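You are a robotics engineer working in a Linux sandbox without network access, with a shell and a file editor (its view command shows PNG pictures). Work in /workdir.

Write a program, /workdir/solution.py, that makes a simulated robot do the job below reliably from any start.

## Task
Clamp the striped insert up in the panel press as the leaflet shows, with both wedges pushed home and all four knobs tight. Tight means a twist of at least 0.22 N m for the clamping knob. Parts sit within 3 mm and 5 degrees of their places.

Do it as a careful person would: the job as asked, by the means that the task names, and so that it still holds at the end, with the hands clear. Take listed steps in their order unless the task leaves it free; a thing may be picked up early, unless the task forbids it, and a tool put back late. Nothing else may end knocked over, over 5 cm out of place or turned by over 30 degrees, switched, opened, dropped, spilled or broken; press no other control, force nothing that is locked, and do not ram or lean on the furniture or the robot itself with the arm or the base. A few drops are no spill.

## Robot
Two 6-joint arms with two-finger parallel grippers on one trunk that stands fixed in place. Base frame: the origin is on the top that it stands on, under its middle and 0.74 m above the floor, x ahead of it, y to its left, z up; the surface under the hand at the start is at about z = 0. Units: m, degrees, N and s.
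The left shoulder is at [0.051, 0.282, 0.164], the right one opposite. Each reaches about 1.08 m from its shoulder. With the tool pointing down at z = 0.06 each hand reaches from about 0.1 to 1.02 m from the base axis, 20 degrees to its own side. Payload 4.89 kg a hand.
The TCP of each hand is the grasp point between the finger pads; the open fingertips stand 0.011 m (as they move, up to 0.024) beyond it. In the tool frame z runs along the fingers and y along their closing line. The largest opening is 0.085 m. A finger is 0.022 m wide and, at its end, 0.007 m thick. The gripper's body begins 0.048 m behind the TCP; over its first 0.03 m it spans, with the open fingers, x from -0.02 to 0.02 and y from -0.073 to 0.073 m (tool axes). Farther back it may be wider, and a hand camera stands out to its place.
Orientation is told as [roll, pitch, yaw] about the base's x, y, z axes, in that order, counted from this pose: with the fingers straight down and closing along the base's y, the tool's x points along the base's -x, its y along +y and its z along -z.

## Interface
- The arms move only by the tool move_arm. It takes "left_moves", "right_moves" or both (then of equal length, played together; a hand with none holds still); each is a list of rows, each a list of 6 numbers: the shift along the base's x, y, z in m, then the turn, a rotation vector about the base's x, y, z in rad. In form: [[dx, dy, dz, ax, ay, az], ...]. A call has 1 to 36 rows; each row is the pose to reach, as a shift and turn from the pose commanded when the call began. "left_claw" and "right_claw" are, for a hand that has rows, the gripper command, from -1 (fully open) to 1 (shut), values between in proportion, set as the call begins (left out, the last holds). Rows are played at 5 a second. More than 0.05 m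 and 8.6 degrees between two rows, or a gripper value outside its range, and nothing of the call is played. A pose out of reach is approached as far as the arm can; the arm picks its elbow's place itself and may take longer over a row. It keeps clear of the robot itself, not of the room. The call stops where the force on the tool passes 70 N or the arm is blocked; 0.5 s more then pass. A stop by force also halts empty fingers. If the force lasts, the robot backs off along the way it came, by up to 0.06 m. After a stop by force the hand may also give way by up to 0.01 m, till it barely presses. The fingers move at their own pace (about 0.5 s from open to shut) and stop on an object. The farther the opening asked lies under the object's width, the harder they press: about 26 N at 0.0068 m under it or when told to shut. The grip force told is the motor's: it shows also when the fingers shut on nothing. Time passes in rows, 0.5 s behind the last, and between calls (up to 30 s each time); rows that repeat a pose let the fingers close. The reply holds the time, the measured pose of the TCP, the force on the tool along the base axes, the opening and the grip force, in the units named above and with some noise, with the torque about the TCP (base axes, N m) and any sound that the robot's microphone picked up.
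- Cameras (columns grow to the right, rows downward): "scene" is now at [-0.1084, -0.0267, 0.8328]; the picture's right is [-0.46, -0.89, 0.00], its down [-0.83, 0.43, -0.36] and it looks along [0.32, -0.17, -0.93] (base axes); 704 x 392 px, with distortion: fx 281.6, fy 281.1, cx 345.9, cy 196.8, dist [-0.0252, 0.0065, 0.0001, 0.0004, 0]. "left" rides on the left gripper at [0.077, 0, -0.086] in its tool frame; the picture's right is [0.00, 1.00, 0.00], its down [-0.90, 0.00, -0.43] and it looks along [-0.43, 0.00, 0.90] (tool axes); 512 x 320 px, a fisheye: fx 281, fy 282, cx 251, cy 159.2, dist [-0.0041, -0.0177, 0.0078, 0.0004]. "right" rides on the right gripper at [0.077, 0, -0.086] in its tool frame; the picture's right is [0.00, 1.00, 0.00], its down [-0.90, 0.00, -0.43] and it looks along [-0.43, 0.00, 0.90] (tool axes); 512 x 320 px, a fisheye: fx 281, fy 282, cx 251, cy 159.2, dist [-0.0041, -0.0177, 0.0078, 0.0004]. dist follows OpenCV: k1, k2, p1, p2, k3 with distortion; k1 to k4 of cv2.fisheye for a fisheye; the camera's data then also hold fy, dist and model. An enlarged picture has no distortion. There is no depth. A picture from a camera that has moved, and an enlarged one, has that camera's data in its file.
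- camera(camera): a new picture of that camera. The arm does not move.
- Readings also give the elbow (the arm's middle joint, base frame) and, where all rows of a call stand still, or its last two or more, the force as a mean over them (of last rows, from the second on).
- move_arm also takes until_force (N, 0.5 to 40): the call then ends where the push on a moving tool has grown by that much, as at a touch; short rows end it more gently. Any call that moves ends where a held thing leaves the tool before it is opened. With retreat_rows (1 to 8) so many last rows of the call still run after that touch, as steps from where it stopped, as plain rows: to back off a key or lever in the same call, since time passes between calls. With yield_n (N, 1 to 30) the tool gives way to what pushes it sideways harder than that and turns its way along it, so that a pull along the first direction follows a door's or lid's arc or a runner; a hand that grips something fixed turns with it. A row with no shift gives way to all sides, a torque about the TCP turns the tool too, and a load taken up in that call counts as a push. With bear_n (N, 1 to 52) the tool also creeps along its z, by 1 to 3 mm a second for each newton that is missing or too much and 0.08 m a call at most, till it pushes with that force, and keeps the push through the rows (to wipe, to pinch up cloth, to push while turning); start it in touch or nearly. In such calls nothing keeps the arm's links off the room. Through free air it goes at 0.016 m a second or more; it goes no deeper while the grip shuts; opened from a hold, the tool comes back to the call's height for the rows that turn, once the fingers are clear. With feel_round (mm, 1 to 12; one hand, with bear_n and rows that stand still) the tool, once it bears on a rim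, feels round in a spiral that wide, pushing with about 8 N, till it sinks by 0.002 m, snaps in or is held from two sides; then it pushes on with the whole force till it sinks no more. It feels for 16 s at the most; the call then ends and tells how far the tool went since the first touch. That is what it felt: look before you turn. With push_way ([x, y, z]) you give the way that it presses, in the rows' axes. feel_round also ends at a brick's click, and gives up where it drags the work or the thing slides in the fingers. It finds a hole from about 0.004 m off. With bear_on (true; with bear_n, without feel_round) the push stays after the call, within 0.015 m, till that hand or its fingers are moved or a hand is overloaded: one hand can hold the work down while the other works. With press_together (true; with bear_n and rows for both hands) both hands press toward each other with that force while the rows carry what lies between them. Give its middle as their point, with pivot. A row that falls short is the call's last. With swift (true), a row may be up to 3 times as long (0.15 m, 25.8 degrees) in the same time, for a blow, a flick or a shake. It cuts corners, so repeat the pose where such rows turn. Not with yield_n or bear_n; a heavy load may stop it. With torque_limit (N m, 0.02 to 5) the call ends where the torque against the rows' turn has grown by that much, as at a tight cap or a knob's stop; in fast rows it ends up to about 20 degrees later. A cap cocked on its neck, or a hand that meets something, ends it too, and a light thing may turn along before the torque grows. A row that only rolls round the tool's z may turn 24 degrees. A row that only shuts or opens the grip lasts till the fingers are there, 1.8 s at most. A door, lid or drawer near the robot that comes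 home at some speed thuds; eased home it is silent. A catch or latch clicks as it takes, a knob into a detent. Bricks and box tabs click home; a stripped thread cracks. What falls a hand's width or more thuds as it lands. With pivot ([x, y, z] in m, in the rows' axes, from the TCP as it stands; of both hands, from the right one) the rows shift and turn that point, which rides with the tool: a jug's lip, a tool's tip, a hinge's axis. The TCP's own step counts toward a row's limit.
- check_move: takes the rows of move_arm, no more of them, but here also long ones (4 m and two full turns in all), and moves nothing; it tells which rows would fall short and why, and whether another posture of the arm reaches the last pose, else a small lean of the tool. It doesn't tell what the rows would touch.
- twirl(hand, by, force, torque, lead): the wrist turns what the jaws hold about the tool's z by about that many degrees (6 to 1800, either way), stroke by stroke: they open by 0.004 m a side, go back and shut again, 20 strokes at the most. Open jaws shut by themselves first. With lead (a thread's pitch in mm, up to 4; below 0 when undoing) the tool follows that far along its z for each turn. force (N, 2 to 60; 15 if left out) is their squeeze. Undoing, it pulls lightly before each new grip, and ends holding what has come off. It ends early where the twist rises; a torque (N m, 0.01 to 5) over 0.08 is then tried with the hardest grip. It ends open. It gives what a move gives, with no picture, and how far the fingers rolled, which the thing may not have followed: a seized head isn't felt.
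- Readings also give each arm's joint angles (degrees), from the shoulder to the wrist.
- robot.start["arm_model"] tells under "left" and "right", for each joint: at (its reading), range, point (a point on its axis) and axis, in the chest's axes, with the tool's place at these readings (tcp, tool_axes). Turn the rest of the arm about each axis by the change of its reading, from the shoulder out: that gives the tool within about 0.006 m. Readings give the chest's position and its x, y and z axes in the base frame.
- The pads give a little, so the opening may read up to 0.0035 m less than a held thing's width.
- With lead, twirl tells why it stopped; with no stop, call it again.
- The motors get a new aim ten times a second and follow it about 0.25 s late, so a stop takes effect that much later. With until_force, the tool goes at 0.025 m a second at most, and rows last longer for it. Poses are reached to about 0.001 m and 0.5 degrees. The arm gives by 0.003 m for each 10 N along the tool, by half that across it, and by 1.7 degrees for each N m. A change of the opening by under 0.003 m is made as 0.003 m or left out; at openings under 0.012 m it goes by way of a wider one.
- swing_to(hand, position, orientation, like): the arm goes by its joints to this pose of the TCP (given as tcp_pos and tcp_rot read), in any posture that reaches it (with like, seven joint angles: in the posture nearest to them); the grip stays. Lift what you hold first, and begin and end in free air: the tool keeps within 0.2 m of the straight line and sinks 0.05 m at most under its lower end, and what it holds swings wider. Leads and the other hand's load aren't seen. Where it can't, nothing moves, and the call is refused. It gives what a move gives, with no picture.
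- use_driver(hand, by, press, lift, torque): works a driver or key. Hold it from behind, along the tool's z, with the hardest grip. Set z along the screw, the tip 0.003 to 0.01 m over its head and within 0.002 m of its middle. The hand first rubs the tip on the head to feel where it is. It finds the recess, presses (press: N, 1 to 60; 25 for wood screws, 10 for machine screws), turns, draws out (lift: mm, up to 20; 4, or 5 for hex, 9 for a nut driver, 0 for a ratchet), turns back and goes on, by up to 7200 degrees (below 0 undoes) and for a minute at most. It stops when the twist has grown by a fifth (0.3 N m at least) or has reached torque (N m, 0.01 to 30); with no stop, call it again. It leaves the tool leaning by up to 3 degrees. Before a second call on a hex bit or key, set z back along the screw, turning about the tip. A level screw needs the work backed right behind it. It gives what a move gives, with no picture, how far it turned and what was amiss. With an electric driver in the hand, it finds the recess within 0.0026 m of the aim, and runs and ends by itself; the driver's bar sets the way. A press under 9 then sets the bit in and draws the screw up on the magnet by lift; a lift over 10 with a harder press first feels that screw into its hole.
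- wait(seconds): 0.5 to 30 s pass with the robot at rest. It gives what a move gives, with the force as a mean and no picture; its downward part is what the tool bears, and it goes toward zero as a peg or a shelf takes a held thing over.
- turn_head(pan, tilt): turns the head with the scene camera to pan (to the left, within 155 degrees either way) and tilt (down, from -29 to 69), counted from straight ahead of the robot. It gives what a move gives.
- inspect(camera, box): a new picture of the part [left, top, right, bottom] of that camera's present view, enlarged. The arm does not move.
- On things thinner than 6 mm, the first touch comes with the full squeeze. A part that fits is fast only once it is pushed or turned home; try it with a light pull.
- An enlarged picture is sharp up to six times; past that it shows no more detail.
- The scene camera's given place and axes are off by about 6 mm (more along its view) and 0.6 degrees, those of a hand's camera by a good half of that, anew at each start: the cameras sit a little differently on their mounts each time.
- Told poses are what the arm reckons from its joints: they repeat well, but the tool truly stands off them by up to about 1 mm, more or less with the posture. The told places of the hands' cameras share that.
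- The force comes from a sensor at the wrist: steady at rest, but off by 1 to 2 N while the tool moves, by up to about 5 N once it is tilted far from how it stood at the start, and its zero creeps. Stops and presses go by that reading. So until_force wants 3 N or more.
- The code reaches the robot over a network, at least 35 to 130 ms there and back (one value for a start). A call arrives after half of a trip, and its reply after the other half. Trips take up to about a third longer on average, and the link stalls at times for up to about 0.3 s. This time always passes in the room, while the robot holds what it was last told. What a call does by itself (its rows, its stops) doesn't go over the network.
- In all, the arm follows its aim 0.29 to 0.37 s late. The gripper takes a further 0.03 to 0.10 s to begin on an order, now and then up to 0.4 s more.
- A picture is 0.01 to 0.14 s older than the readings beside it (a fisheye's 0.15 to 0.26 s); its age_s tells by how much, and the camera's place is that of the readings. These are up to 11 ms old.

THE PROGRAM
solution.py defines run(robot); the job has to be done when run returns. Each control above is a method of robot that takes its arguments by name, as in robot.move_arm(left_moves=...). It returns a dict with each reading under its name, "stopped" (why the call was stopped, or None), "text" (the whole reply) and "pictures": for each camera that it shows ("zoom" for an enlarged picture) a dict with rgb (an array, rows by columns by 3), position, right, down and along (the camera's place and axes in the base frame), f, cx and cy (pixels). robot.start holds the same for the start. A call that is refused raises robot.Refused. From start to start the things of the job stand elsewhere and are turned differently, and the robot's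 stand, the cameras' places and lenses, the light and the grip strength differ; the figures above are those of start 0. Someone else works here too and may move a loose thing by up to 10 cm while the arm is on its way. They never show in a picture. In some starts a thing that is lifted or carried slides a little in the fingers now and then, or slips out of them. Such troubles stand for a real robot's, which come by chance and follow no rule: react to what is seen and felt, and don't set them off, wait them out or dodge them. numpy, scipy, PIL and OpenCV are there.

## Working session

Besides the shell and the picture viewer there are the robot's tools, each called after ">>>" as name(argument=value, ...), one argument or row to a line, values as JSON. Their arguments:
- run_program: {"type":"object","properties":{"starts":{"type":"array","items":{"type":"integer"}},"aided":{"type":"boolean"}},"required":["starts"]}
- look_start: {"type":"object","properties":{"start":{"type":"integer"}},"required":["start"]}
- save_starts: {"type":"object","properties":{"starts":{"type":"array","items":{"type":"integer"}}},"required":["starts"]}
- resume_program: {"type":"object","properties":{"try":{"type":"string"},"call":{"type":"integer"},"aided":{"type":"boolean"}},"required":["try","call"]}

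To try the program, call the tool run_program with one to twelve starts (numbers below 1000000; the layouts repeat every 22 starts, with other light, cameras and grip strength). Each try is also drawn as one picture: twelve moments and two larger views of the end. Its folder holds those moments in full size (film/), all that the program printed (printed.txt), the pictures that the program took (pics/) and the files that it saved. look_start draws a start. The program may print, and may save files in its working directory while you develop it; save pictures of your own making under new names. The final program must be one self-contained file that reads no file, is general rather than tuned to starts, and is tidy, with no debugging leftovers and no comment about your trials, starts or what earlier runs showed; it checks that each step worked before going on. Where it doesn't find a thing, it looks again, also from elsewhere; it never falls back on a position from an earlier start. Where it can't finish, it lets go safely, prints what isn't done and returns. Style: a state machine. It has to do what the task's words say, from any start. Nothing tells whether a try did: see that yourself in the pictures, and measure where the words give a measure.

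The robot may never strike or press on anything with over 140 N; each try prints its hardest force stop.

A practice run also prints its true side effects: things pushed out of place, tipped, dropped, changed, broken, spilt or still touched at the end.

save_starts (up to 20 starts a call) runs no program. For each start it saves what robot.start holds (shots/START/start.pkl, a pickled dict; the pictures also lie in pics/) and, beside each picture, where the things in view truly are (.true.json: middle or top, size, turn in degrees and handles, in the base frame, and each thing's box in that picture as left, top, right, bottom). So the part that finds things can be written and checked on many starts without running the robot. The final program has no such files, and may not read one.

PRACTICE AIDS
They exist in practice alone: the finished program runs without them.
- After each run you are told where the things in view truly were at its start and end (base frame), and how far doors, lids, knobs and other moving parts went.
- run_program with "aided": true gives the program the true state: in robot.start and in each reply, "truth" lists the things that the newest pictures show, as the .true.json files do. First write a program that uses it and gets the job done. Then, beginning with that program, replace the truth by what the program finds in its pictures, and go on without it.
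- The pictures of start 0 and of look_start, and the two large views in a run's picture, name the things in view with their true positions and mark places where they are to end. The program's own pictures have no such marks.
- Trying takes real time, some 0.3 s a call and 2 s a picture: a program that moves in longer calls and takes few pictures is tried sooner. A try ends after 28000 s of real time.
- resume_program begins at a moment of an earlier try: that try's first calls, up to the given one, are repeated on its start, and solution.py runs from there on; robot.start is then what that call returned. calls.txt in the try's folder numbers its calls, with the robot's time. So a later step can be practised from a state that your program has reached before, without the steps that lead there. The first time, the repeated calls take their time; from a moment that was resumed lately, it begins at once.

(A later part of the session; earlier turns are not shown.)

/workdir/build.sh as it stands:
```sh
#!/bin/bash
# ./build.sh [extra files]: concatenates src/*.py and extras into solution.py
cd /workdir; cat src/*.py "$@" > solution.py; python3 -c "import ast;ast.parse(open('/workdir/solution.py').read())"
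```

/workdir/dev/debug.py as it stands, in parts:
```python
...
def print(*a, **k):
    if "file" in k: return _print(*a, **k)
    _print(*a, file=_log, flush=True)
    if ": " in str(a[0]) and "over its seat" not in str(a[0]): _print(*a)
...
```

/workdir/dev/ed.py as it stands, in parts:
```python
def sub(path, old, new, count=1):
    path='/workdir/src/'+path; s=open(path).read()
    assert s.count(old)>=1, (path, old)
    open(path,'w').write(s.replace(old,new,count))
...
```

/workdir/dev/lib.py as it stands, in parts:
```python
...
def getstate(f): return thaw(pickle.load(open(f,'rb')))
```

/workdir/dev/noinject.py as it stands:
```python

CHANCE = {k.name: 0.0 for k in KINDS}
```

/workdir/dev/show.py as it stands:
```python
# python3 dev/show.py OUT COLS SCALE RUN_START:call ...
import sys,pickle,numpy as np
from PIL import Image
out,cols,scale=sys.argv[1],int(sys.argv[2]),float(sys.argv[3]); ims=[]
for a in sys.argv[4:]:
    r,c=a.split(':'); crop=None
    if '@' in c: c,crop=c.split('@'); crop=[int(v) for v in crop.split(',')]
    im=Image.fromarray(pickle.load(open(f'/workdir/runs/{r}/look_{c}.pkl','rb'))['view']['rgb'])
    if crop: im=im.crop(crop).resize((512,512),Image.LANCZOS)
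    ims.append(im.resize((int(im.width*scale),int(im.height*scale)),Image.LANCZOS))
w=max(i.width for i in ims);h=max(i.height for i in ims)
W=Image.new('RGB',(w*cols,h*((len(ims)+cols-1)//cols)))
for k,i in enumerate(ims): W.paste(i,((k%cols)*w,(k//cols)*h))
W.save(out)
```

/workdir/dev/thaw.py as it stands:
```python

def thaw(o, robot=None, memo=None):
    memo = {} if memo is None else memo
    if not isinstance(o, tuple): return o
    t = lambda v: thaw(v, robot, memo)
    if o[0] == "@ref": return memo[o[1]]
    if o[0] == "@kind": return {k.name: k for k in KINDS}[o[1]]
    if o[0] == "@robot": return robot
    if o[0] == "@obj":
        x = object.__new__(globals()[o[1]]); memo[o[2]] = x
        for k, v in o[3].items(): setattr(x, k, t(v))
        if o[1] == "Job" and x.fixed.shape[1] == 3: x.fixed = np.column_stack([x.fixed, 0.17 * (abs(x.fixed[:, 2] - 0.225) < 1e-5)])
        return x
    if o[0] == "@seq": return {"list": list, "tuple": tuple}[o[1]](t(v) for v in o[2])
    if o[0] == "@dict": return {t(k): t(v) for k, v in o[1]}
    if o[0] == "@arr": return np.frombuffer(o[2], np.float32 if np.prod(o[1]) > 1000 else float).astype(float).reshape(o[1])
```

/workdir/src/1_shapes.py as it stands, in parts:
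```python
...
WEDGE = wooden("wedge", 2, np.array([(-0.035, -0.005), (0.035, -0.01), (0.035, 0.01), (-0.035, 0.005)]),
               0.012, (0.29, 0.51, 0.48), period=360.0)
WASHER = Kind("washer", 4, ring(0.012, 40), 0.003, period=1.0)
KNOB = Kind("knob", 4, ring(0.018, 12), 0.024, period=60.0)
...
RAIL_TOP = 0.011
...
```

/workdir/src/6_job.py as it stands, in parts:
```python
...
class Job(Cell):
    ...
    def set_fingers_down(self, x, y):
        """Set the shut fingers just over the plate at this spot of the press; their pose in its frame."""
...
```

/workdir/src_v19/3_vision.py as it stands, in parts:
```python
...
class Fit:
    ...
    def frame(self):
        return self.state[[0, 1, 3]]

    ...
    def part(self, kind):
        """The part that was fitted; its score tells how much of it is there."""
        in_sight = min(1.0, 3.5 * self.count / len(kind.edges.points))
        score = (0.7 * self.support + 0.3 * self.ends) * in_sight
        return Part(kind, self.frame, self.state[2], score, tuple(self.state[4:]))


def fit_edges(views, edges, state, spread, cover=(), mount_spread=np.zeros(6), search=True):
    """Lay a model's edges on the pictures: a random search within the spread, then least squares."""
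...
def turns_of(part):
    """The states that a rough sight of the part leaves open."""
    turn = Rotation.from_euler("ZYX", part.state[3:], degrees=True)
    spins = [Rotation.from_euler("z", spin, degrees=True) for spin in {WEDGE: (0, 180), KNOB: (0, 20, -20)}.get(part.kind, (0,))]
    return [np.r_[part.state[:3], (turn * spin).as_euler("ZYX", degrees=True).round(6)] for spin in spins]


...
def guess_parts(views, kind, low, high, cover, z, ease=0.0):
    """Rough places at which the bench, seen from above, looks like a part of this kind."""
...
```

```bash
cd /workdir && for x in "5 53" "7 56" "10 314" "6 57"; do set -- $x; echo "--- $1"; grep -v "fit " runs/028_start$1/log.txt | grep -A14 "== close_in .* call $2 " | grep -v "inspect\|check" | sed 's/  */ /g' | cut -c1-140 | grep -i "scan\|truth\|close_in"; python3 - <<E
import sys
sys.path.insert(0,'/workdir/dev')
from lib import *
j=getstate('/workdir/runs/028_start$1/state_$2_close_in.pkl'); print('located',j.part.state,j.part.score)
E
done; python3 dev/show.py /tmp/a.png 4 0.75 028_start5:53 028_start7:56 028_start10:314 028_start6:57
```

```text
--- 5
== close_in maple stave call 53 t 130 cpu 29
 scan maple stave [ 0.411 -0.3306] found [(array([ 0.2037, -0.3651, 0. , 100.0759, 0. , 0. ]), np.float64(0.91)), (array([ 0.4216, -0.4003, 
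located [ 0.4117 -0.3307  0.     84.3483  0.      0.    ] 0.8431356861477807
--- 7
== close_in maple stave call 56 t 144 cpu 28
 scan maple stave [ 0.2417 -0.3624] found [(array([ 0.2277, -0.4263, 0.0015, 87.6312, -2.8138, -2.1405]), np.float64(0.95)), (array([ 0.1848
located [ 0.2423 -0.3622  0.     86.9798  0.      0.    ] 0.9256244897842407
--- 10
== close_in caul call 314 t 606 cpu 44
 scan caul [0.3157 0.1022] found [(array([0.2202, 0.0371, 0. , 5.1431, 0. , 0. ]), np.float64(0.8)), (array([ 0.3686, 0.0817, 0. , -1.8026, 
located [  0.3159   0.1025   0.     177.9096   0.       0.    ] 0.8252612751664468
--- 6
== close_in maple stave call 57 t 149 cpu 29
located [  0.0495  -0.2363   0.     175.9567   0.       0.    ] 0.9548685550689697
```

View /tmp/a.png

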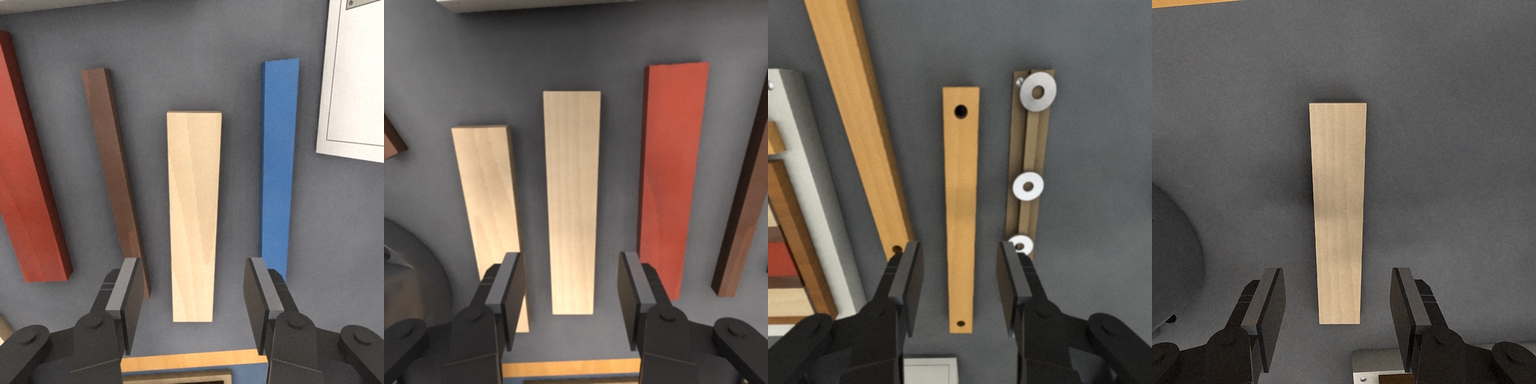

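```bash
cd /workdir && ./build.sh && python3 dev/lint.py
```

```text
2204 lines; long: [856, 864, 901, 1933]
```

```bash
cd /workdir && for n in 856 864 901 1933; do sed -n "$((n-1)),$((n+1))p" solution.py; echo; done; cat dev/lint.py
```

```text
    turn = Rotation.from_euler("ZYX", part.state[3:], degrees=True)
    spins = [Rotation.from_euler("z", spin, degrees=True) for spin in {WEDGE: (0, 180), KNOB: (0, 20, -20)}.get(part.kind, (0,))]
    return [np.r_[part.state[:3], (turn * spin).as_euler("ZYX", degrees=True).round(6)] for spin in spins]

    lift, tilt = (slack / 2, 8.0 if part.kind.round else 2.0) if any(part.tilt) else (0.0, 0.0)
    fits = [fit_edges(views, part.edges, state, [slack, slack, lift, turn, tilt, tilt], cover) for state in turns_of(part)]
    return max(fits, key=lambda fit: fit.support).part(part.kind)

        taken = [other.body for other in parts if other.kind is CAUL]
        for guess in guess_parts(views, kind, low, high, [*cover, *taken], RAIL_TOP * (kind is WASHER) if z is None else z):
            part = refine([sharpest(views, guess)], guess, cover)

        reach = out * (WEDGE.length / 2 + 0.011)
        pose = self.set_fingers_down(-0.082 if out * home.frame[1] > 0 else -0.088, wedge.frame[1] + reach + out * 0.006)
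        arm, pose[1] = self.arm, home.frame[1] + reach

# undefined names / attributes and long lines in src
import ast,glob,builtins,re
src=''.join(open(f).read() for f in sorted(glob.glob('/workdir/src/*.py'))); t=ast.parse(src)
defs=set(dir(builtins)); attrs=set(); used=set(); usedn=set()
for n in ast.walk(t):
    if isinstance(n,(ast.FunctionDef,ast.ClassDef)): defs.add(n.name); attrs.add(n.name)
    if isinstance(n,ast.Name): (defs if isinstance(n.ctx,ast.Store) else usedn).add(n.id)
    if isinstance(n,ast.arg): defs.add(n.arg)
    if isinstance(n,ast.alias): defs.add(n.asname or n.name)
    if isinstance(n,ast.ExceptHandler) and n.name: defs.add(n.name)
    if isinstance(n,ast.AnnAssign): attrs.add(n.target.id)
    if isinstance(n,ast.Attribute):
        if isinstance(n.ctx,ast.Store): attrs.add(n.attr)
        else:
            used.add(n.attr)
for n in ast.walk(t):
    if isinstance(n,ast.Name) and n.id not in defs: print('undefined',n.id,n.lineno)
    if isinstance(n,ast.Attribute) and isinstance(n.value,ast.Name) and n.value.id in('self','arm','part','load','kind','grip','way','view','fit','step','home') and n.attr not in attrs: print('attr?',n.value.id,n.attr,n.lineno)
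    if isinstance(n,ast.FunctionDef) and n.name not in used|usedn and not n.name.startswith('__'): print('unused',n.name)
for n in t.body:
    if isinstance(n,ast.Assign):
        for x in ast.walk(n.targets[0]):
            if isinstance(x,ast.Name) and x.id not in usedn: print('unused',x.id)
print(len(src.splitlines()),'lines; long:',[i+1 for i,l in enumerate(src.splitlines()) if len(l)>120])
```

```bash
cd /workdir && PYTHONPATH=dev python3 - <<'E'
from ed import *
sub('3_vision.py','''    spins = [Rotation.from_euler("z", spin, degrees=True) for spin in {WEDGE: (0, 180), KNOB: (0, 20, -20)}.get(part.kind, (0,))]
''','''    angles = {WEDGE: (0, 180), KNOB: (0, 20, -20)}.get(part.kind, (0,))
    spins = [Rotation.from_euler("z", angle, degrees=True) for angle in angles]
''')
sub('3_vision.py','''    fits = [fit_edges(views, part.edges, state, [slack, slack, lift, turn, tilt, tilt], cover) for state in turns_of(part)]
''','''    spread = [slack, slack, lift, turn, tilt, tilt]
    fits = [fit_edges(views, part.edges, state, spread, cover) for state in turns_of(part)]
''')
sub('3_vision.py','''        for guess in guess_parts(views, kind, low, high, [*cover, *taken], RAIL_TOP * (kind is WASHER) if z is None else z):
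''','''        height = RAIL_TOP * (kind is WASHER) if z is None else z
        for guess in guess_parts(views, kind, low, high, [*cover, *taken], height):
''')
sub('6_job.py','''        pose = self.set_fingers_down(-0.082 if out * home.frame[1] > 0 else -0.088, wedge.frame[1] + reach + out * 0.006)
''','''        lane = -0.082 if out * home.frame[1] > 0 else -0.088
        pose = self.set_fingers_down(lane, wedge.frame[1] + reach + out * 0.006)
''')
E
python3 dev/lint.py && ./build.sh dev/debug.py dev/inject.py dev/noinject.py && cp -r src src_v20; df -h /workdir | tail -1
```

```text
2208 lines; long: []
/dev/vda        252G  8.1G   74G  10% /
```

>>> run_program(
  starts=[2,5,6,7,8,11,13,14,15,16,18,19],
  aided=true,
)

```text
start 2: the program ran to its end; ended at 1307 s after 714 calls; force stops 0; side effects: none; picture: runs/029_start2/film.png
truly, at the start (base frame, m): maple stave middle [0.205, -0.328, 0.007], turned -86.0 degrees; walnut strip middle [0.255, -0.352, 0.007], turned -90.0 degrees; padauk stave middle [0.303, -0.344, 0.007], turned -93.0 degrees; walnut strip middle [0.371, -0.38, 0.007], turned -83.0 degrees; maple stave middle [0.426, -0.356, 0.007], turned 92.0 degrees; pressure bar middle [0.474, -0.352, 0.006], turned -90.0 degrees; wedge middle [0.22, 0.211, 0.006], turned 22.0 degrees; caul middle [0.362, 0.013, 0.01], turned -88.0 degrees; wedge middle [0.56, 0.21, 0.006], turned -76.0 degrees; caul middle [0.325, 0.108, 0.01], turned -90.0 degrees; thick washer middle [0.21, 0.158, 0.013], turned -90.0 degrees; thick washer middle [0.282, 0.156, 0.013], turned -93.0 degrees; thick washer middle [0.33, 0.158, 0.013], turned -90.0 degrees; thick washer middle [0.401, 0.157, 0.013], turned -87.0 degrees; clamping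 knob middle [0.161, 0.312, 0.012], turned 116.0 degrees; clamping knob middle [0.351, 0.212, 0.012], turned 96.0 degrees
truly, at the end (base frame, m): maple stave middle [0.269, -0.12, 0.031], turned -90.0 degrees; walnut strip middle [0.293, -0.121, 0.031], turned -90.0 degrees; padauk stave middle [0.317, -0.12, 0.031], turned -90.0 degrees; walnut strip middle [0.341, -0.121, 0.031], turned -90.0 degrees; maple stave middle [0.365, -0.12, 0.031], turned -90.0 degrees; pressure bar middle [0.242, -0.12, 0.03], turned -90.0 degrees; wedge middle [0.224, -0.053, 0.03], turned 94.0 degrees; caul middle [0.304, -0.18, 0.048], turned -90.0 degrees; wedge middle [0.224, -0.186, 0.03], turned -94.0 degrees; caul middle [0.305, -0.059, 0.048], turned -90.0 degrees; thick washer middle [0.408, -0.18, 0.059], turned -91.0 degrees; thick washer middle [0.2, -0.06, 0.059], turned -95.0 degrees; thick washer middle [0.201, -0.179, 0.059], turned -133.0 degrees; thick washer middle [0.408, -0.06, 0.059], turned -117.0 degrees; clamping knob middle [0.408, -0.18, 0.073], turned -41.0 degrees; clamping knob middle [0.408, -0.06, 0.073], turned 81.0 degrees
pick: the maple stave doesn't show in the hand as it should
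approach: the maple stave isn't where it was seen
Done: the insert is clamped up in the press.

start 5: the program ran to its end; ended at 1244 s after 661 calls; force stops 0; side effects: none; picture: runs/029_start5/film.png
truly, at the start (base frame, m): maple stave middle [0.204, -0.365, 0.007], turned -80.0 degrees; walnut strip middle [0.07, -0.211, 0.007], turned 73.0 degrees; padauk stave middle [0.294, -0.277, 0.007], turned -93.0 degrees; walnut strip middle [0.363, -0.302, 0.007], turned -90.0 degrees; maple stave middle [0.412, -0.331, 0.007], turned -96.0 degrees; pressure bar middle [0.473, -0.307, 0.006], turned -90.0 degrees; wedge middle [0.427, 0.055, 0.006], turned 1.0 degrees; caul middle [0.303, 0.09, 0.01], turned -90.0 degrees; wedge middle [0.508, 0.229, 0.006], turned 91.0 degrees; caul middle [0.363, 0.152, 0.01], turned -89.0 degrees; thick washer middle [0.221, 0.209, 0.013], turned -88.0 degrees; thick washer middle [0.27, 0.208, 0.013], turned -90.0 degrees; thick washer middle [0.35, 0.209, 0.013], turned -92.0 degrees; thick washer middle [0.39, 0.208, 0.013], turned -90.0 degrees; clamping knob middle [0.237, 0.349, 0.012], turned -78.0 degrees; clamping knob middle [0.092, 0.169, 0.012], turned -63.0 degrees
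truly, at the end (base frame, m): maple stave middle [0.269, -0.07, 0.031], turned -90.0 degrees; walnut strip middle [0.293, -0.07, 0.031], turned 90.0 degrees; padauk stave middle [0.317, -0.07, 0.031], turned -90.0 degrees; walnut strip middle [0.341, -0.069, 0.031], turned -90.0 degrees; maple stave middle [0.365, -0.069, 0.031], turned -90.0 degrees; pressure bar middle [0.242, -0.07, 0.03], turned -90.0 degrees; wedge middle [0.224, -0.003, 0.03], turned 94.0 degrees; caul middle [0.304, -0.13, 0.048], turned -90.0 degrees; wedge middle [0.225, -0.136, 0.03], turned -94.0 degrees; caul middle [0.304, -0.009, 0.048], turned -90.0 degrees; thick washer middle [0.2, -0.129, 0.059], turned -119.0 degrees; thick washer middle [0.2, -0.009, 0.059], turned -103.0 degrees; thick washer middle [0.408, -0.01, 0.059], turned -108.0 degrees; thick washer middle [0.408, -0.129, 0.059], turned -107.0 degrees; clamping knob middle [0.408, -0.01, 0.073], turned 155.0 degrees; clamping knob middle [0.2, -0.13, 0.073], turned 21.0 degrees
carry: the arm was stopped on its way: stopped in row 9 (left hand): the held thing left the tool; the commanded pose is now the measured one
Done: the insert is clamped up in the press.

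start 6: the program ran to its end; ended at 1271 s after 659 calls; force stops 0; side effects: none; picture: runs/029_start6/film.png
truly, at the start (base frame, m): maple stave middle [0.05, -0.236, 0.007], turned 176.0 degrees; walnut strip middle [0.242, -0.365, 0.007], turned -90.0 degrees; padauk stave middle [0.304, -0.391, 0.007], turned -96.0 degrees; walnut strip middle [0.366, -0.321, 0.007], turned -89.0 degrees; maple stave middle [0.41, -0.332, 0.007], turned 92.0 degrees; pressure bar middle [0.465, -0.376, 0.006], turned -84.0 degrees; wedge middle [0.429, 0.089, 0.006], turned 167.0 degrees; caul middle [0.34, 0.034, 0.01], turned -86.0 degrees; wedge middle [0.164, 0.266, 0.006], turned -148.0 degrees; caul middle [0.298, 0.34, 0.01], turned 177.0 degrees; thick washer middle [0.21, 0.158, 0.013], turned -90.0 degrees; thick washer middle [0.27, 0.158, 0.013], turned -90.0 degrees; thick washer middle [0.33, 0.158, 0.013], turned -90.0 degrees; thick washer middle [0.39, 0.158, 0.013], turned -90.0 degrees; clamping knob middle [0.097, 0.059, 0.012], turned 101.0 degrees; clamping knob middle [0.157, 0.016, 0.012], turned 76.0 degrees
truly, at the end (base frame, m): maple stave middle [0.365, -0.12, 0.031], turned 90.0 degrees; walnut strip middle [0.341, -0.12, 0.031], turned -90.0 degrees; padauk stave middle [0.317, -0.119, 0.031], turned -90.0 degrees; walnut strip middle [0.293, -0.119, 0.031], turned -90.0 degrees; maple stave middle [0.269, -0.12, 0.031], turned 90.0 degrees; pressure bar middle [0.242, -0.119, 0.03], turned -90.0 degrees; wedge middle [0.224, -0.187, 0.03], turned -94.0 degrees; caul middle [0.303, -0.06, 0.048], turned -90.0 degrees; wedge middle [0.224, -0.054, 0.03], turned 94.0 degrees; caul middle [0.304, -0.18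, 0.048], turned 90.0 degrees; thick washer middle [0.408, -0.18, 0.059], turned -91.0 degrees; thick washer middle [0.2, -0.059, 0.059], turned -91.0 degrees; thick washer middle [0.201, -0.179, 0.059], turned -121.0 degrees; thick washer middle [0.408, -0.06, 0.059], turned -103.0 degrees; clamping knob middle [0.2, -0.18, 0.073], turned 179.0 degrees; clamping knob middle [0.2, -0.06, 0.073], turned 108.0 degrees
Done: the insert is clamped up in the press.

start 7: the program ran to its end; ended at 1292 s after 688 calls; force stops 0; side effects: none; picture: runs/029_start7/film.png
truly, at the start (base frame, m): maple stave middle [0.243, -0.363, 0.007], turned 87.0 degrees; walnut strip middle [0.097, -0.231, 0.007], turned -69.0 degrees; padauk stave middle [0.309, -0.352, 0.007], turned -90.0 degrees; walnut strip middle [0.37, -0.352, 0.007], turned -94.0 degrees; maple stave middle [0.185, -0.38, 0.007], turned 88.0 degrees; pressure bar middle [0.486, -0.41, 0.006], turned 2.0 degrees; wedge middle [0.322, 0.333, 0.006], turned 135.0 degrees; caul middle [0.252, 0.009, 0.01], turned -91.0 degrees; wedge middle [0.465, 0.31, 0.006], turned 18.0 degrees; caul middle [0.215, 0.081, 0.01], turned -89.0 degrees; thick washer middle [0.21, 0.158, 0.013], turned -90.0 degrees; thick washer middle [0.271, 0.159, 0.013], turned -84.0 degrees; thick washer middle [0.335, 0.159, 0.013], turned -85.0 degrees; thick washer middle [0.39, 0.158, 0.013], turned -90.0 degrees; clamping knob middle [0.18, 0.213, 0.012], turned -110.0 degrees; clamping knob middle [0.528, 0.161, 0.012], turned 144.0 degrees
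truly, at the end (base frame, m): maple stave middle [0.365, -0.12, 0.031], turned 90.0 degrees; walnut strip middle [0.341, -0.12, 0.031], turned -90.0 degrees; padauk stave middle [0.317, -0.12, 0.031], turned -90.0 degrees; walnut strip middle [0.293, -0.119, 0.031], turned -90.0 degrees; maple stave middle [0.269, -0.12, 0.031], turned 90.0 degrees; pressure bar middle [0.242, -0.12, 0.03], turned 90.0 degrees; wedge middle [0.224, -0.053, 0.03], turned 94.0 degrees; caul middle [0.304, -0.18, 0.048], turned -90.0 degrees; wedge middle [0.224, -0.186, 0.03], turned -94.0 degrees; caul middle [0.304, -0.06, 0.048], turned -90.0 degrees; thick washer middle [0.408, -0.18, 0.059], turned -91.0 degrees; thick washer middle [0.2, -0.059, 0.059], turned -85.0 degrees; thick washer middle [0.2, -0.18, 0.059], turned -114.0 degrees; thick washer middle [0.407, -0.06, 0.059], turned -103.0 degrees; clamping knob middle [0.408, -0.18, 0.073], turned 136.0 degrees; clamping knob middle [0.408, -0.06, 0.073], turned 138.0 degrees
approach: the knob isn't where it was seen
Done: the insert is clamped up in the press.

start 8: the program ran to its end; ended at 1347 s after 668 calls; force stops 0; side effects: none; picture: runs/029_start8/film.png
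truly, at the start (base frame, m): maple stave middle [0.097, -0.193, 0.007], turned -67.0 degrees; walnut strip middle [0.185, -0.312, 0.007], turned -93.0 degrees; padauk stave middle [0.307, -0.35, 0.007], turned -102.0 degrees; walnut strip middle [0.233, -0.361, 0.007], turned -93.0 degrees; maple stave middle [0.413, -0.308, 0.007], turned -91.0 degrees; pressure bar middle [0.465, -0.323, 0.006], turned -91.0 degrees; wedge middle [0.333, 0.341, 0.006], turned -72.0 degrees; caul middle [0.462, -0.026, 0.01], turned -175.0 degrees; wedge middle [0.593, 0.29, 0.006], turned -99.0 degrees; caul middle [0.204, 0.255, 0.01], turned 90.0 degrees; thick washer middle [0.226, 0.206, 0.013], turned -89.0 degrees; thick washer middle [0.27, 0.208, 0.013], turned -90.0 degrees; thick washer middle [0.339, 0.21, 0.013], turned -93.0 degrees; thick washer middle [0.39, 0.211, 0.013], turned -89.0 degrees; clamping knob middle [0.194, 0.311, 0.012], turned 41.0 degrees; clamping knob middle [0.437, 0.297, 0.012], turned 105.0 degrees
truly, at the end (base frame, m): maple stave middle [0.269, -0.07, 0.031], turned -90.0 degrees; walnut strip middle [0.341, -0.069, 0.031], turned -90.0 degrees; padauk stave middle [0.317, -0.07, 0.031], turned -90.0 degrees; walnut strip middle [0.293, -0.07, 0.031], turned -90.0 degrees; maple stave middle [0.365, -0.07, 0.031], turned -90.0 degrees; pressure bar middle [0.242, -0.069, 0.03], turned -90.0 degrees; wedge middle [0.224, -0.137, 0.03], turned -94.0 degrees; caul middle [0.304, -0.01, 0.048], turned 90.0 degrees; wedge middle [0.224, -0.003, 0.03], turned 94.0 degrees; caul middle [0.305, -0.13, 0.048], turned 90.0 degrees; thick washer middle [0.408, -0.13, 0.059], turned -88.0 degrees; thick washer middle [0.2, -0.13, 0.059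], turned -89.0 degrees; thick washer middle [0.2, -0.009, 0.059], turned -93.0 degrees; thick washer middle [0.408, -0.01, 0.059], turned -77.0 degrees; clamping knob middle [0.408, -0.01, 0.073], turned -28.0 degrees; clamping knob middle [0.2, -0.13, 0.073], turned 146.0 degrees
pick: the fingers didn't shut on the walnut strip
Done: the insert is clamped up in the press.

start 11: the program ran to its end; ended at 1350 s after 702 calls; force stops 0; side effects: none; picture: runs/029_start11/film.png
truly, at the start (base frame, m): maple stave middle [0.175, -0.324, 0.007], turned -85.0 degrees; walnut strip middle [0.243, -0.386, 0.007], turned -87.0 degrees; padauk stave middle [0.296, -0.409, 0.007], turned -87.0 degrees; walnut strip middle [0.345, -0.448, 0.007], turned -85.0 degrees; maple stave middle [0.404, -0.417, 0.007], turned 88.0 degrees; pressure bar middle [0.541, -0.438, 0.006], turned 13.0 degrees; wedge middle [0.486, 0.132, 0.006], turned 33.0 degrees; caul middle [0.207, 0.023, 0.01], turned -81.0 degrees; wedge middle [0.449, 0.279, 0.006], turned 62.0 degrees; caul middle [0.271, 0.099, 0.01], turned -93.0 degrees; thick washer middle [0.215, 0.156, 0.013], turned -84.0 degrees; thick washer middle [0.265, 0.16, 0.013], turned -92.0 degrees; thick washer middle [0.33, 0.158, 0.013], turned -90.0 degrees; thick washer middle [0.39, 0.158, 0.013], turned -90.0 degrees; clamping knob middle [0.208, 0.313, 0.012], turned 111.0 degrees; clamping knob middle [0.111, 0.166, 0.012], turned 148.0 degrees
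truly, at the end (base frame, m): maple stave middle [0.269, -0.12, 0.031], turned -90.0 degrees; walnut strip middle [0.293, -0.119, 0.031], turned -90.0 degrees; padauk stave middle [0.317, -0.119, 0.031], turned -90.0 degrees; walnut strip middle [0.341, -0.12, 0.031], turned -90.0 degrees; maple stave middle [0.365, -0.12, 0.031], turned 90.0 degrees; pressure bar middle [0.242, -0.12, 0.03], turned 90.0 degrees; wedge middle [0.224, -0.053, 0.03], turned 94.0 degrees; caul middle [0.304, -0.18, 0.048], turned -90.0 degrees; wedge middle [0.225, -0.187, 0.03], turned -94.0 degrees; caul middle [0.304, -0.06, 0.048], turned -90.0 degrees; thick washer middle [0.2, -0.059, 0.059], turned -78.0 degrees; thick washer middle [0.2, -0.18, 0.059], turned -130.0 degrees; thick washer middle [0.408, -0.06, 0.059], turned -91.0 degrees; thick washer middle [0.408, -0.179, 0.059], turned -91.0 degrees; clamping knob middle [0.408, -0.06, 0.073], turned 33.0 degrees; clamping knob middle [0.2, -0.06, 0.073], turned -167.0 degrees
seat: the maple stave has tipped in the fingers
approach: the maple stave isn't where it was seen
Done: the insert is clamped up in the press.

start 13: the program ran to its end; ended at 1533 s after 790 calls; force stops 0; side effects: none; picture: runs/029_start13/film.png
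truly, at the start (base frame, m): maple stave middle [0.201, -0.389, 0.007], turned -87.0 degrees; walnut strip middle [0.133, -0.258, 0.007], turned 105.0 degrees; padauk stave middle [0.285, -0.383, 0.007], turned -102.0 degrees; walnut strip middle [0.348, -0.344, 0.007], turned -88.0 degrees; maple stave middle [0.415, -0.407, 0.007], turned -92.0 degrees; pressure bar middle [0.525, -0.447, 0.006], turned 85.0 degrees; wedge middle [0.503, 0.281, 0.006], turned -143.0 degrees; caul middle [0.322, 0.041, 0.01], turned -98.0 degrees; wedge middle [0.362, 0.248, 0.006], turned 94.0 degrees; caul middle [0.31, 0.102, 0.01], turned -91.0 degrees; thick washer middle [0.219, 0.157, 0.013], turned -94.0 degrees; thick washer middle [0.27, 0.158, 0.013], turned -90.0 degrees; thick washer middle [0.32, 0.161, 0.013], turned -90.0 degrees; thick washer middle [0.39, 0.158, 0.013], turned -90.0 degrees; clamping knob middle [0.114, 0.024, 0.012], turned -36.0 degrees; clamping knob middle [0.392, 0.351, 0.012], turned -40.0 degrees
truly, at the end (base frame, m): maple stave middle [0.269, -0.12, 0.031], turned -90.0 degrees; walnut strip middle [0.293, -0.119, 0.031], turned 90.0 degrees; padauk stave middle [0.317, -0.12, 0.031], turned -90.0 degrees; walnut strip middle [0.341, -0.119, 0.031], turned -90.0 degrees; maple stave middle [0.365, -0.12, 0.031], turned -90.0 degrees; pressure bar middle [0.242, -0.12, 0.03], turned 90.0 degrees; wedge middle [0.225, -0.186, 0.03], turned -94.0 degrees; caul middle [0.304, -0.06, 0.048], turned -90.0 degrees; wedge middle [0.225, -0.054, 0.03], turned 94.0 degrees; caul middle [0.304, -0.18, 0.048], turned -90.0 degrees; thick washer middle [0.2, -0.18, 0.06], turned -124.0 degrees; thick washer middle [0.408, -0.18, 0.06],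 turned -91.0 degrees; thick washer middle [0.2, -0.06, 0.06], turned -103.0 degrees; thick washer middle [0.408, -0.06, 0.06], turned -90.0 degrees; clamping knob middle [0.408, -0.18, 0.074], turned 117.0 degrees; clamping knob middle [0.135, 0.015, 0.012], turned -36.0 degrees
carry: the arm was stopped on its way: stopped in row 20 (left hand): the held thing left the tool; the commanded pose is now the measured one
draw_clear: the wedge can't be drawn clear
draw_clear: the wedge can't be drawn clear
draw_clear: the wedge can't be drawn clear
draw_clear: the wedge can't be drawn clear
approach: the knob isn't where it was seen
approach: the knob isn't where it was seen
approach: the knob isn't where it was seen
approach: the knob isn't where it was seen
approach: the knob isn't where it was seen
approach: the knob isn't where it was seen
approach: the knob isn't where it was seen
approach: the knob isn't where it was seen
approach: the knob isn't where it was seen
approach: the knob isn't where it was seen
Not done: not in place: 1 x knob; knobs not tight: 4

start 14: the program ran to its end; ended at 1362 s after 673 calls; force stops 0; side effects: none; picture: runs/029_start14/film.png
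truly, at the start (base frame, m): maple stave middle [0.107, -0.224, 0.007], turned -28.0 degrees; walnut strip middle [0.25, -0.332, 0.007], turned -83.0 degrees; padauk stave middle [0.312, -0.275, 0.007], turned -88.0 degrees; walnut strip middle [0.362, -0.302, 0.007], turned -85.0 degrees; maple stave middle [0.419, -0.292, 0.007], turned -83.0 degrees; pressure bar middle [0.474, -0.302, 0.006], turned -90.0 degrees; wedge middle [0.467, 0.262, 0.006], turned -119.0 degrees; caul middle [0.301, 0.078, 0.01], turned -93.0 degrees; wedge middle [0.281, 0.386, 0.006], turned -159.0 degrees; caul middle [0.281, 0.161, 0.01], turned -92.0 degrees; thick washer middle [0.21, 0.208, 0.013], turned -90.0 degrees; thick washer middle [0.27, 0.208, 0.013], turned -90.0 degrees; thick washer middle [0.33, 0.208, 0.013], turned -90.0 degrees; thick washer middle [0.401, 0.211, 0.013], turned -92.0 degrees; clamping knob middle [0.12, -0.04, 0.012], turned 165.0 degrees; clamping knob middle [0.457, 0.174, 0.012], turned 82.0 degrees
truly, at the end (base frame, m): maple stave middle [0.269, -0.07, 0.031], turned -90.0 degrees; walnut strip middle [0.293, -0.069, 0.031], turned -90.0 degrees; padauk stave middle [0.317, -0.07, 0.031], turned -90.0 degrees; walnut strip middle [0.341, -0.07, 0.031], turned -90.0 degrees; maple stave middle [0.365, -0.07, 0.031], turned -90.0 degrees; pressure bar middle [0.242, -0.069, 0.03], turned -90.0 degrees; wedge middle [0.224, -0.136, 0.03], turned -94.0 degrees; caul middle [0.304, -0.13, 0.048], turned -90.0 degrees; wedge middle [0.224, -0.004, 0.03], turned 94.0 degrees; caul middle [0.305, -0.01, 0.048], turned -90.0 degrees; thick washer middle [0.2, -0.13, 0.059], turned -89.0 degrees; thick washer middle [0.2, -0.009, 0.059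], turned -89.0 degrees; thick washer middle [0.408, -0.01, 0.059], turned -60.0 degrees; thick washer middle [0.408, -0.13, 0.059], turned -91.0 degrees; clamping knob middle [0.2, -0.13, 0.073], turned -101.0 degrees; clamping knob middle [0.408, -0.01, 0.073], turned 34.0 degrees
approach: the wedge isn't where it was seen
Done: the insert is clamped up in the press.

start 15: the program ran to its end; ended at 1344 s after 699 calls; force stops 0; side effects: none; picture: runs/029_start15/film.png
truly, at the start (base frame, m): maple stave middle [0.122, -0.227, 0.007], turned -31.0 degrees; walnut strip middle [0.238, -0.398, 0.007], turned -100.0 degrees; padauk stave middle [0.31, -0.344, 0.007], turned -94.0 degrees; walnut strip middle [0.372, -0.343, 0.007], turned -83.0 degrees; maple stave middle [0.426, -0.32, 0.007], turned -91.0 degrees; pressure bar middle [0.474, -0.352, 0.006], turned -90.0 degrees; wedge middle [0.57, 0.221, 0.006], turned -103.0 degrees; caul middle [0.283, 0.028, 0.01], turned 94.0 degrees; wedge middle [0.465, 0.223, 0.006], turned -121.0 degrees; caul middle [0.317, 0.093, 0.01], turned -87.0 degrees; thick washer middle [0.204, 0.157, 0.013], turned -82.0 degrees; thick washer middle [0.281, 0.157, 0.013], turned -93.0 degrees; thick washer middle [0.328, 0.146, 0.008], turned -90.0 degrees; thick washer middle [0.39, 0.158, 0.013], turned -90.0 degrees; clamping knob middle [0.213, 0.24, 0.012], turned 26.0 degrees; clamping knob middle [0.327, 0.213, 0.012], turned -158.0 degrees
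truly, at the end (base frame, m): maple stave middle [0.365, -0.12, 0.031], turned -90.0 degrees; walnut strip middle [0.293, -0.12, 0.031], turned -90.0 degrees; padauk stave middle [0.317, -0.12, 0.031], turned -90.0 degrees; walnut strip middle [0.341, -0.12, 0.031], turned -90.0 degrees; maple stave middle [0.269, -0.12, 0.031], turned -90.0 degrees; pressure bar middle [0.242, -0.12, 0.03], turned -90.0 degrees; wedge middle [0.224, -0.054, 0.03], turned 94.0 degrees; caul middle [0.305, -0.18, 0.048], turned 90.0 degrees; wedge middle [0.224, -0.187, 0.03], turned -94.0 degrees; caul middle [0.304, -0.06, 0.048], turned -90.0 degrees; thick washer middle [0.2, -0.059, 0.059], turned -20.0 degrees; thick washer middle [0.408, -0.059, 0.059], turned -95.0 degrees; thick washer middle [0.201, -0.18, 0.059], turned -28.0 degrees; thick washer middle [0.408, -0.18, 0.059], turned -91.0 degrees; clamping knob middle [0.408, -0.18, 0.073], turned -100.0 degrees; clamping knob middle [0.2, -0.06, 0.073], turned -122.0 degrees
pick: the fingers didn't shut on the walnut strip
approach: the washer isn't where it was seen
Done: the insert is clamped up in the press.

start 16: the program ran to its end; ended at 1325 s after 704 calls; force stops 0; side effects: none; picture: runs/029_start16/film.png
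truly, at the start (base frame, m): maple stave middle [0.128, -0.279, 0.007], turned 97.0 degrees; walnut strip middle [0.202, -0.276, 0.007], turned -86.0 degrees; padauk stave middle [0.254, -0.352, 0.007], turned -94.0 degrees; walnut strip middle [0.313, -0.302, 0.007], turned -90.0 degrees; maple stave middle [0.361, -0.274, 0.007], turned -92.0 degrees; pressure bar middle [0.407, -0.335, 0.006], turned -90.0 degrees; wedge middle [0.26, 0.142, 0.006], turned 140.0 degrees; caul middle [0.259, 0.08, 0.01], turned -91.0 degrees; wedge middle [0.148, 0.289, 0.006], turned -130.0 degrees; caul middle [0.038, 0.179, 0.01], turned 15.0 degrees; thick washer middle [0.166, 0.206, 0.013], turned -87.0 degrees; thick washer middle [0.22, 0.208, 0.013], turned -90.0 degrees; thick washer middle [0.279, 0.205, 0.013], turned -89.0 degrees; thick washer middle [0.35, 0.206, 0.013], turned -93.0 degrees; clamping knob middle [0.306, 0.355, 0.012], turned 61.0 degrees; clamping knob middle [0.345, 0.283, 0.012], turned -28.0 degrees
truly, at the end (base frame, m): maple stave middle [0.219, -0.07, 0.031], turned 90.0 degrees; walnut strip middle [0.243, -0.069, 0.031], turned -90.0 degrees; padauk stave middle [0.267, -0.07, 0.031], turned -90.0 degrees; walnut strip middle [0.291, -0.069, 0.031], turned -90.0 degrees; maple stave middle [0.315, -0.07, 0.031], turned -90.0 degrees; pressure bar middle [0.192, -0.07, 0.03], turned -90.0 degrees; wedge middle [0.174, -0.004, 0.03], turned 94.0 degrees; caul middle [0.254, -0.009, 0.048], turned -90.0 degrees; wedge middle [0.174, -0.136, 0.03], turned -94.0 degrees; caul middle [0.254, -0.129, 0.048], turned -90.0 degrees; thick washer middle [0.15, -0.01, 0.059], turned -80.0 degrees; thick washer middle [0.15, -0.13, 0.059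], turned -77.0 degrees; thick washer middle [0.358, -0.13, 0.059], turned -87.0 degrees; thick washer middle [0.358, -0.01, 0.059], turned -93.0 degrees; clamping knob middle [0.15, -0.13, 0.073], turned 71.0 degrees; clamping knob middle [0.358, -0.01, 0.073], turned -83.0 degrees
seat: the maple stave doesn't show in the hand as it should
Done: the insert is clamped up in the press.

start 18: the program ran to its end; ended at 1406 s after 771 calls; force stops 0; side effects: none; picture: runs/029_start18/film.png
truly, at the start (base frame, m): maple stave middle [0.141, -0.211, 0.007], turned 110.0 degrees; walnut strip middle [0.266, -0.401, 0.007], turned 90.0 degrees; padauk stave middle [0.309, -0.352, 0.007], turned -90.0 degrees; walnut strip middle [0.354, -0.341, 0.007], turned -90.0 degrees; maple stave middle [0.417, -0.352, 0.007], turned -90.0 degrees; pressure bar middle [0.521, -0.449, 0.006], turned -130.0 degrees; wedge middle [0.367, 0.219, 0.006], turned -150.0 degrees; caul middle [0.269, 0.016, 0.01], turned -90.0 degrees; wedge middle [0.233, 0.338, 0.006], turned 78.0 degrees; caul middle [0.27, 0.089, 0.01], turned 89.0 degrees; thick washer middle [0.199, 0.158, 0.013], turned -95.0 degrees; thick washer middle [0.265, 0.157, 0.013], turned -95.0 degrees; thick washer middle [0.341, 0.159, 0.013], turned -86.0 degrees; thick washer middle [0.395, 0.158, 0.013], turned -85.0 degrees; clamping knob middle [0.109, 0.186, 0.012], turned -88.0 degrees; clamping knob middle [0.071, 0.083, 0.012], turned 142.0 degrees
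truly, at the end (base frame, m): maple stave middle [0.269, -0.121, 0.031], turned 90.0 degrees; walnut strip middle [0.293, -0.12, 0.031], turned 90.0 degrees; padauk stave middle [0.317, -0.12, 0.031], turned -90.0 degrees; walnut strip middle [0.341, -0.12, 0.031], turned -90.0 degrees; maple stave middle [0.365, -0.119, 0.031], turned -90.0 degrees; pressure bar middle [0.242, -0.12, 0.03], turned -90.0 degrees; wedge middle [0.224, -0.054, 0.03], turned 94.0 degrees; caul middle [0.304, -0.18, 0.048], turned -90.0 degrees; wedge middle [0.225, -0.186, 0.03], turned -94.0 degrees; caul middle [0.304, -0.06, 0.048], turned 90.0 degrees; thick washer middle [0.407, -0.18, 0.059], turned -97.0 degrees; thick washer middle [0.2, -0.059, 0.059], turned -96.0 degrees; thick washer middle [0.2, -0.18, 0.059], turned -87.0 degrees; thick washer middle [0.408, -0.06, 0.059], turned -101.0 degrees; clamping knob middle [0.408, -0.06, 0.073], turned 147.0 degrees; clamping knob middle [0.408, -0.18, 0.073], turned 77.0 degrees
pick: the hand was stopped: stopped in row 4 (right hand): the held thing left the tool; the commanded pose is now the measured one
seat: the caul doesn't go down
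carry: this hand can't take the knob to its place
Done: the insert is clamped up in the press.

start 19: the program ran to its end; ended at 1443 s after 749 calls; force stops 0; side effects: none; picture: runs/029_start19/film.png
truly, at the start (base frame, m): maple stave middle [0.059, -0.273, 0.007], turned -139.0 degrees; walnut strip middle [0.223, -0.392, 0.007], turned -77.0 degrees; padauk stave middle [0.31, -0.337, 0.007], turned -94.0 degrees; walnut strip middle [0.357, -0.333, 0.007], turned -89.0 degrees; maple stave middle [0.409, -0.386, 0.007], turned -93.0 degrees; pressure bar middle [0.542, -0.429, 0.006], turned 34.0 degrees; wedge middle [0.08, 0.059, 0.006], turned -83.0 degrees; caul middle [0.255, 0.014, 0.01], turned -89.0 degrees; wedge middle [0.469, 0.221, 0.006], turned -147.0 degrees; caul middle [0.306, 0.069, 0.01], turned -95.0 degrees; thick washer middle [0.21, 0.158, 0.013], turned -90.0 degrees; thick washer middle [0.27, 0.158, 0.013], turned -90.0 degrees; thick washer middle [0.33, 0.158, 0.013], turned -90.0 degrees; thick washer middle [0.375, 0.161, 0.013], turned -89.0 degrees; clamping knob middle [0.136, 0.276, 0.012], turned 175.0 degrees; clamping knob middle [0.569, 0.257, 0.012], turned 45.0 degrees
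truly, at the end (base frame, m): maple stave middle [0.269, -0.12, 0.031], turned -90.0 degrees; walnut strip middle [0.293, -0.119, 0.031], turned -90.0 degrees; padauk stave middle [0.317, -0.12, 0.031], turned -90.0 degrees; walnut strip middle [0.341, -0.12, 0.031], turned -90.0 degrees; maple stave middle [0.365, -0.12, 0.031], turned -90.0 degrees; pressure bar middle [0.242, -0.12, 0.03], turned 90.0 degrees; wedge middle [0.224, -0.186, 0.03], turned -94.0 degrees; caul middle [0.304, -0.18, 0.048], turned -90.0 degrees; wedge middle [0.224, -0.053, 0.03], turned 94.0 degrees; caul middle [0.304, -0.06, 0.048], turned -90.0 degrees; thick washer middle [0.408, -0.06, 0.059], turned -91.0 degrees; thick washer middle [0.408, -0.18, 0.059], turned -91.0 degrees; thick washer middle [0.2, -0.18, 0.059], turned -88.0 degrees; clamping knob middle [0.408, -0.06, 0.073], turned 25.0 degrees; clamping knob middle [0.408, -0.18, 0.073], turned -52.0 degrees; clamping knob middle [0.2, -0.18, 0.073], turned -48.0 degrees
approach: no hand can get at a walnut strip
approach: no hand can get at a walnut strip
seat: the maple stave doesn't show in the hand as it should
Done: the insert is clamped up in the press.
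```

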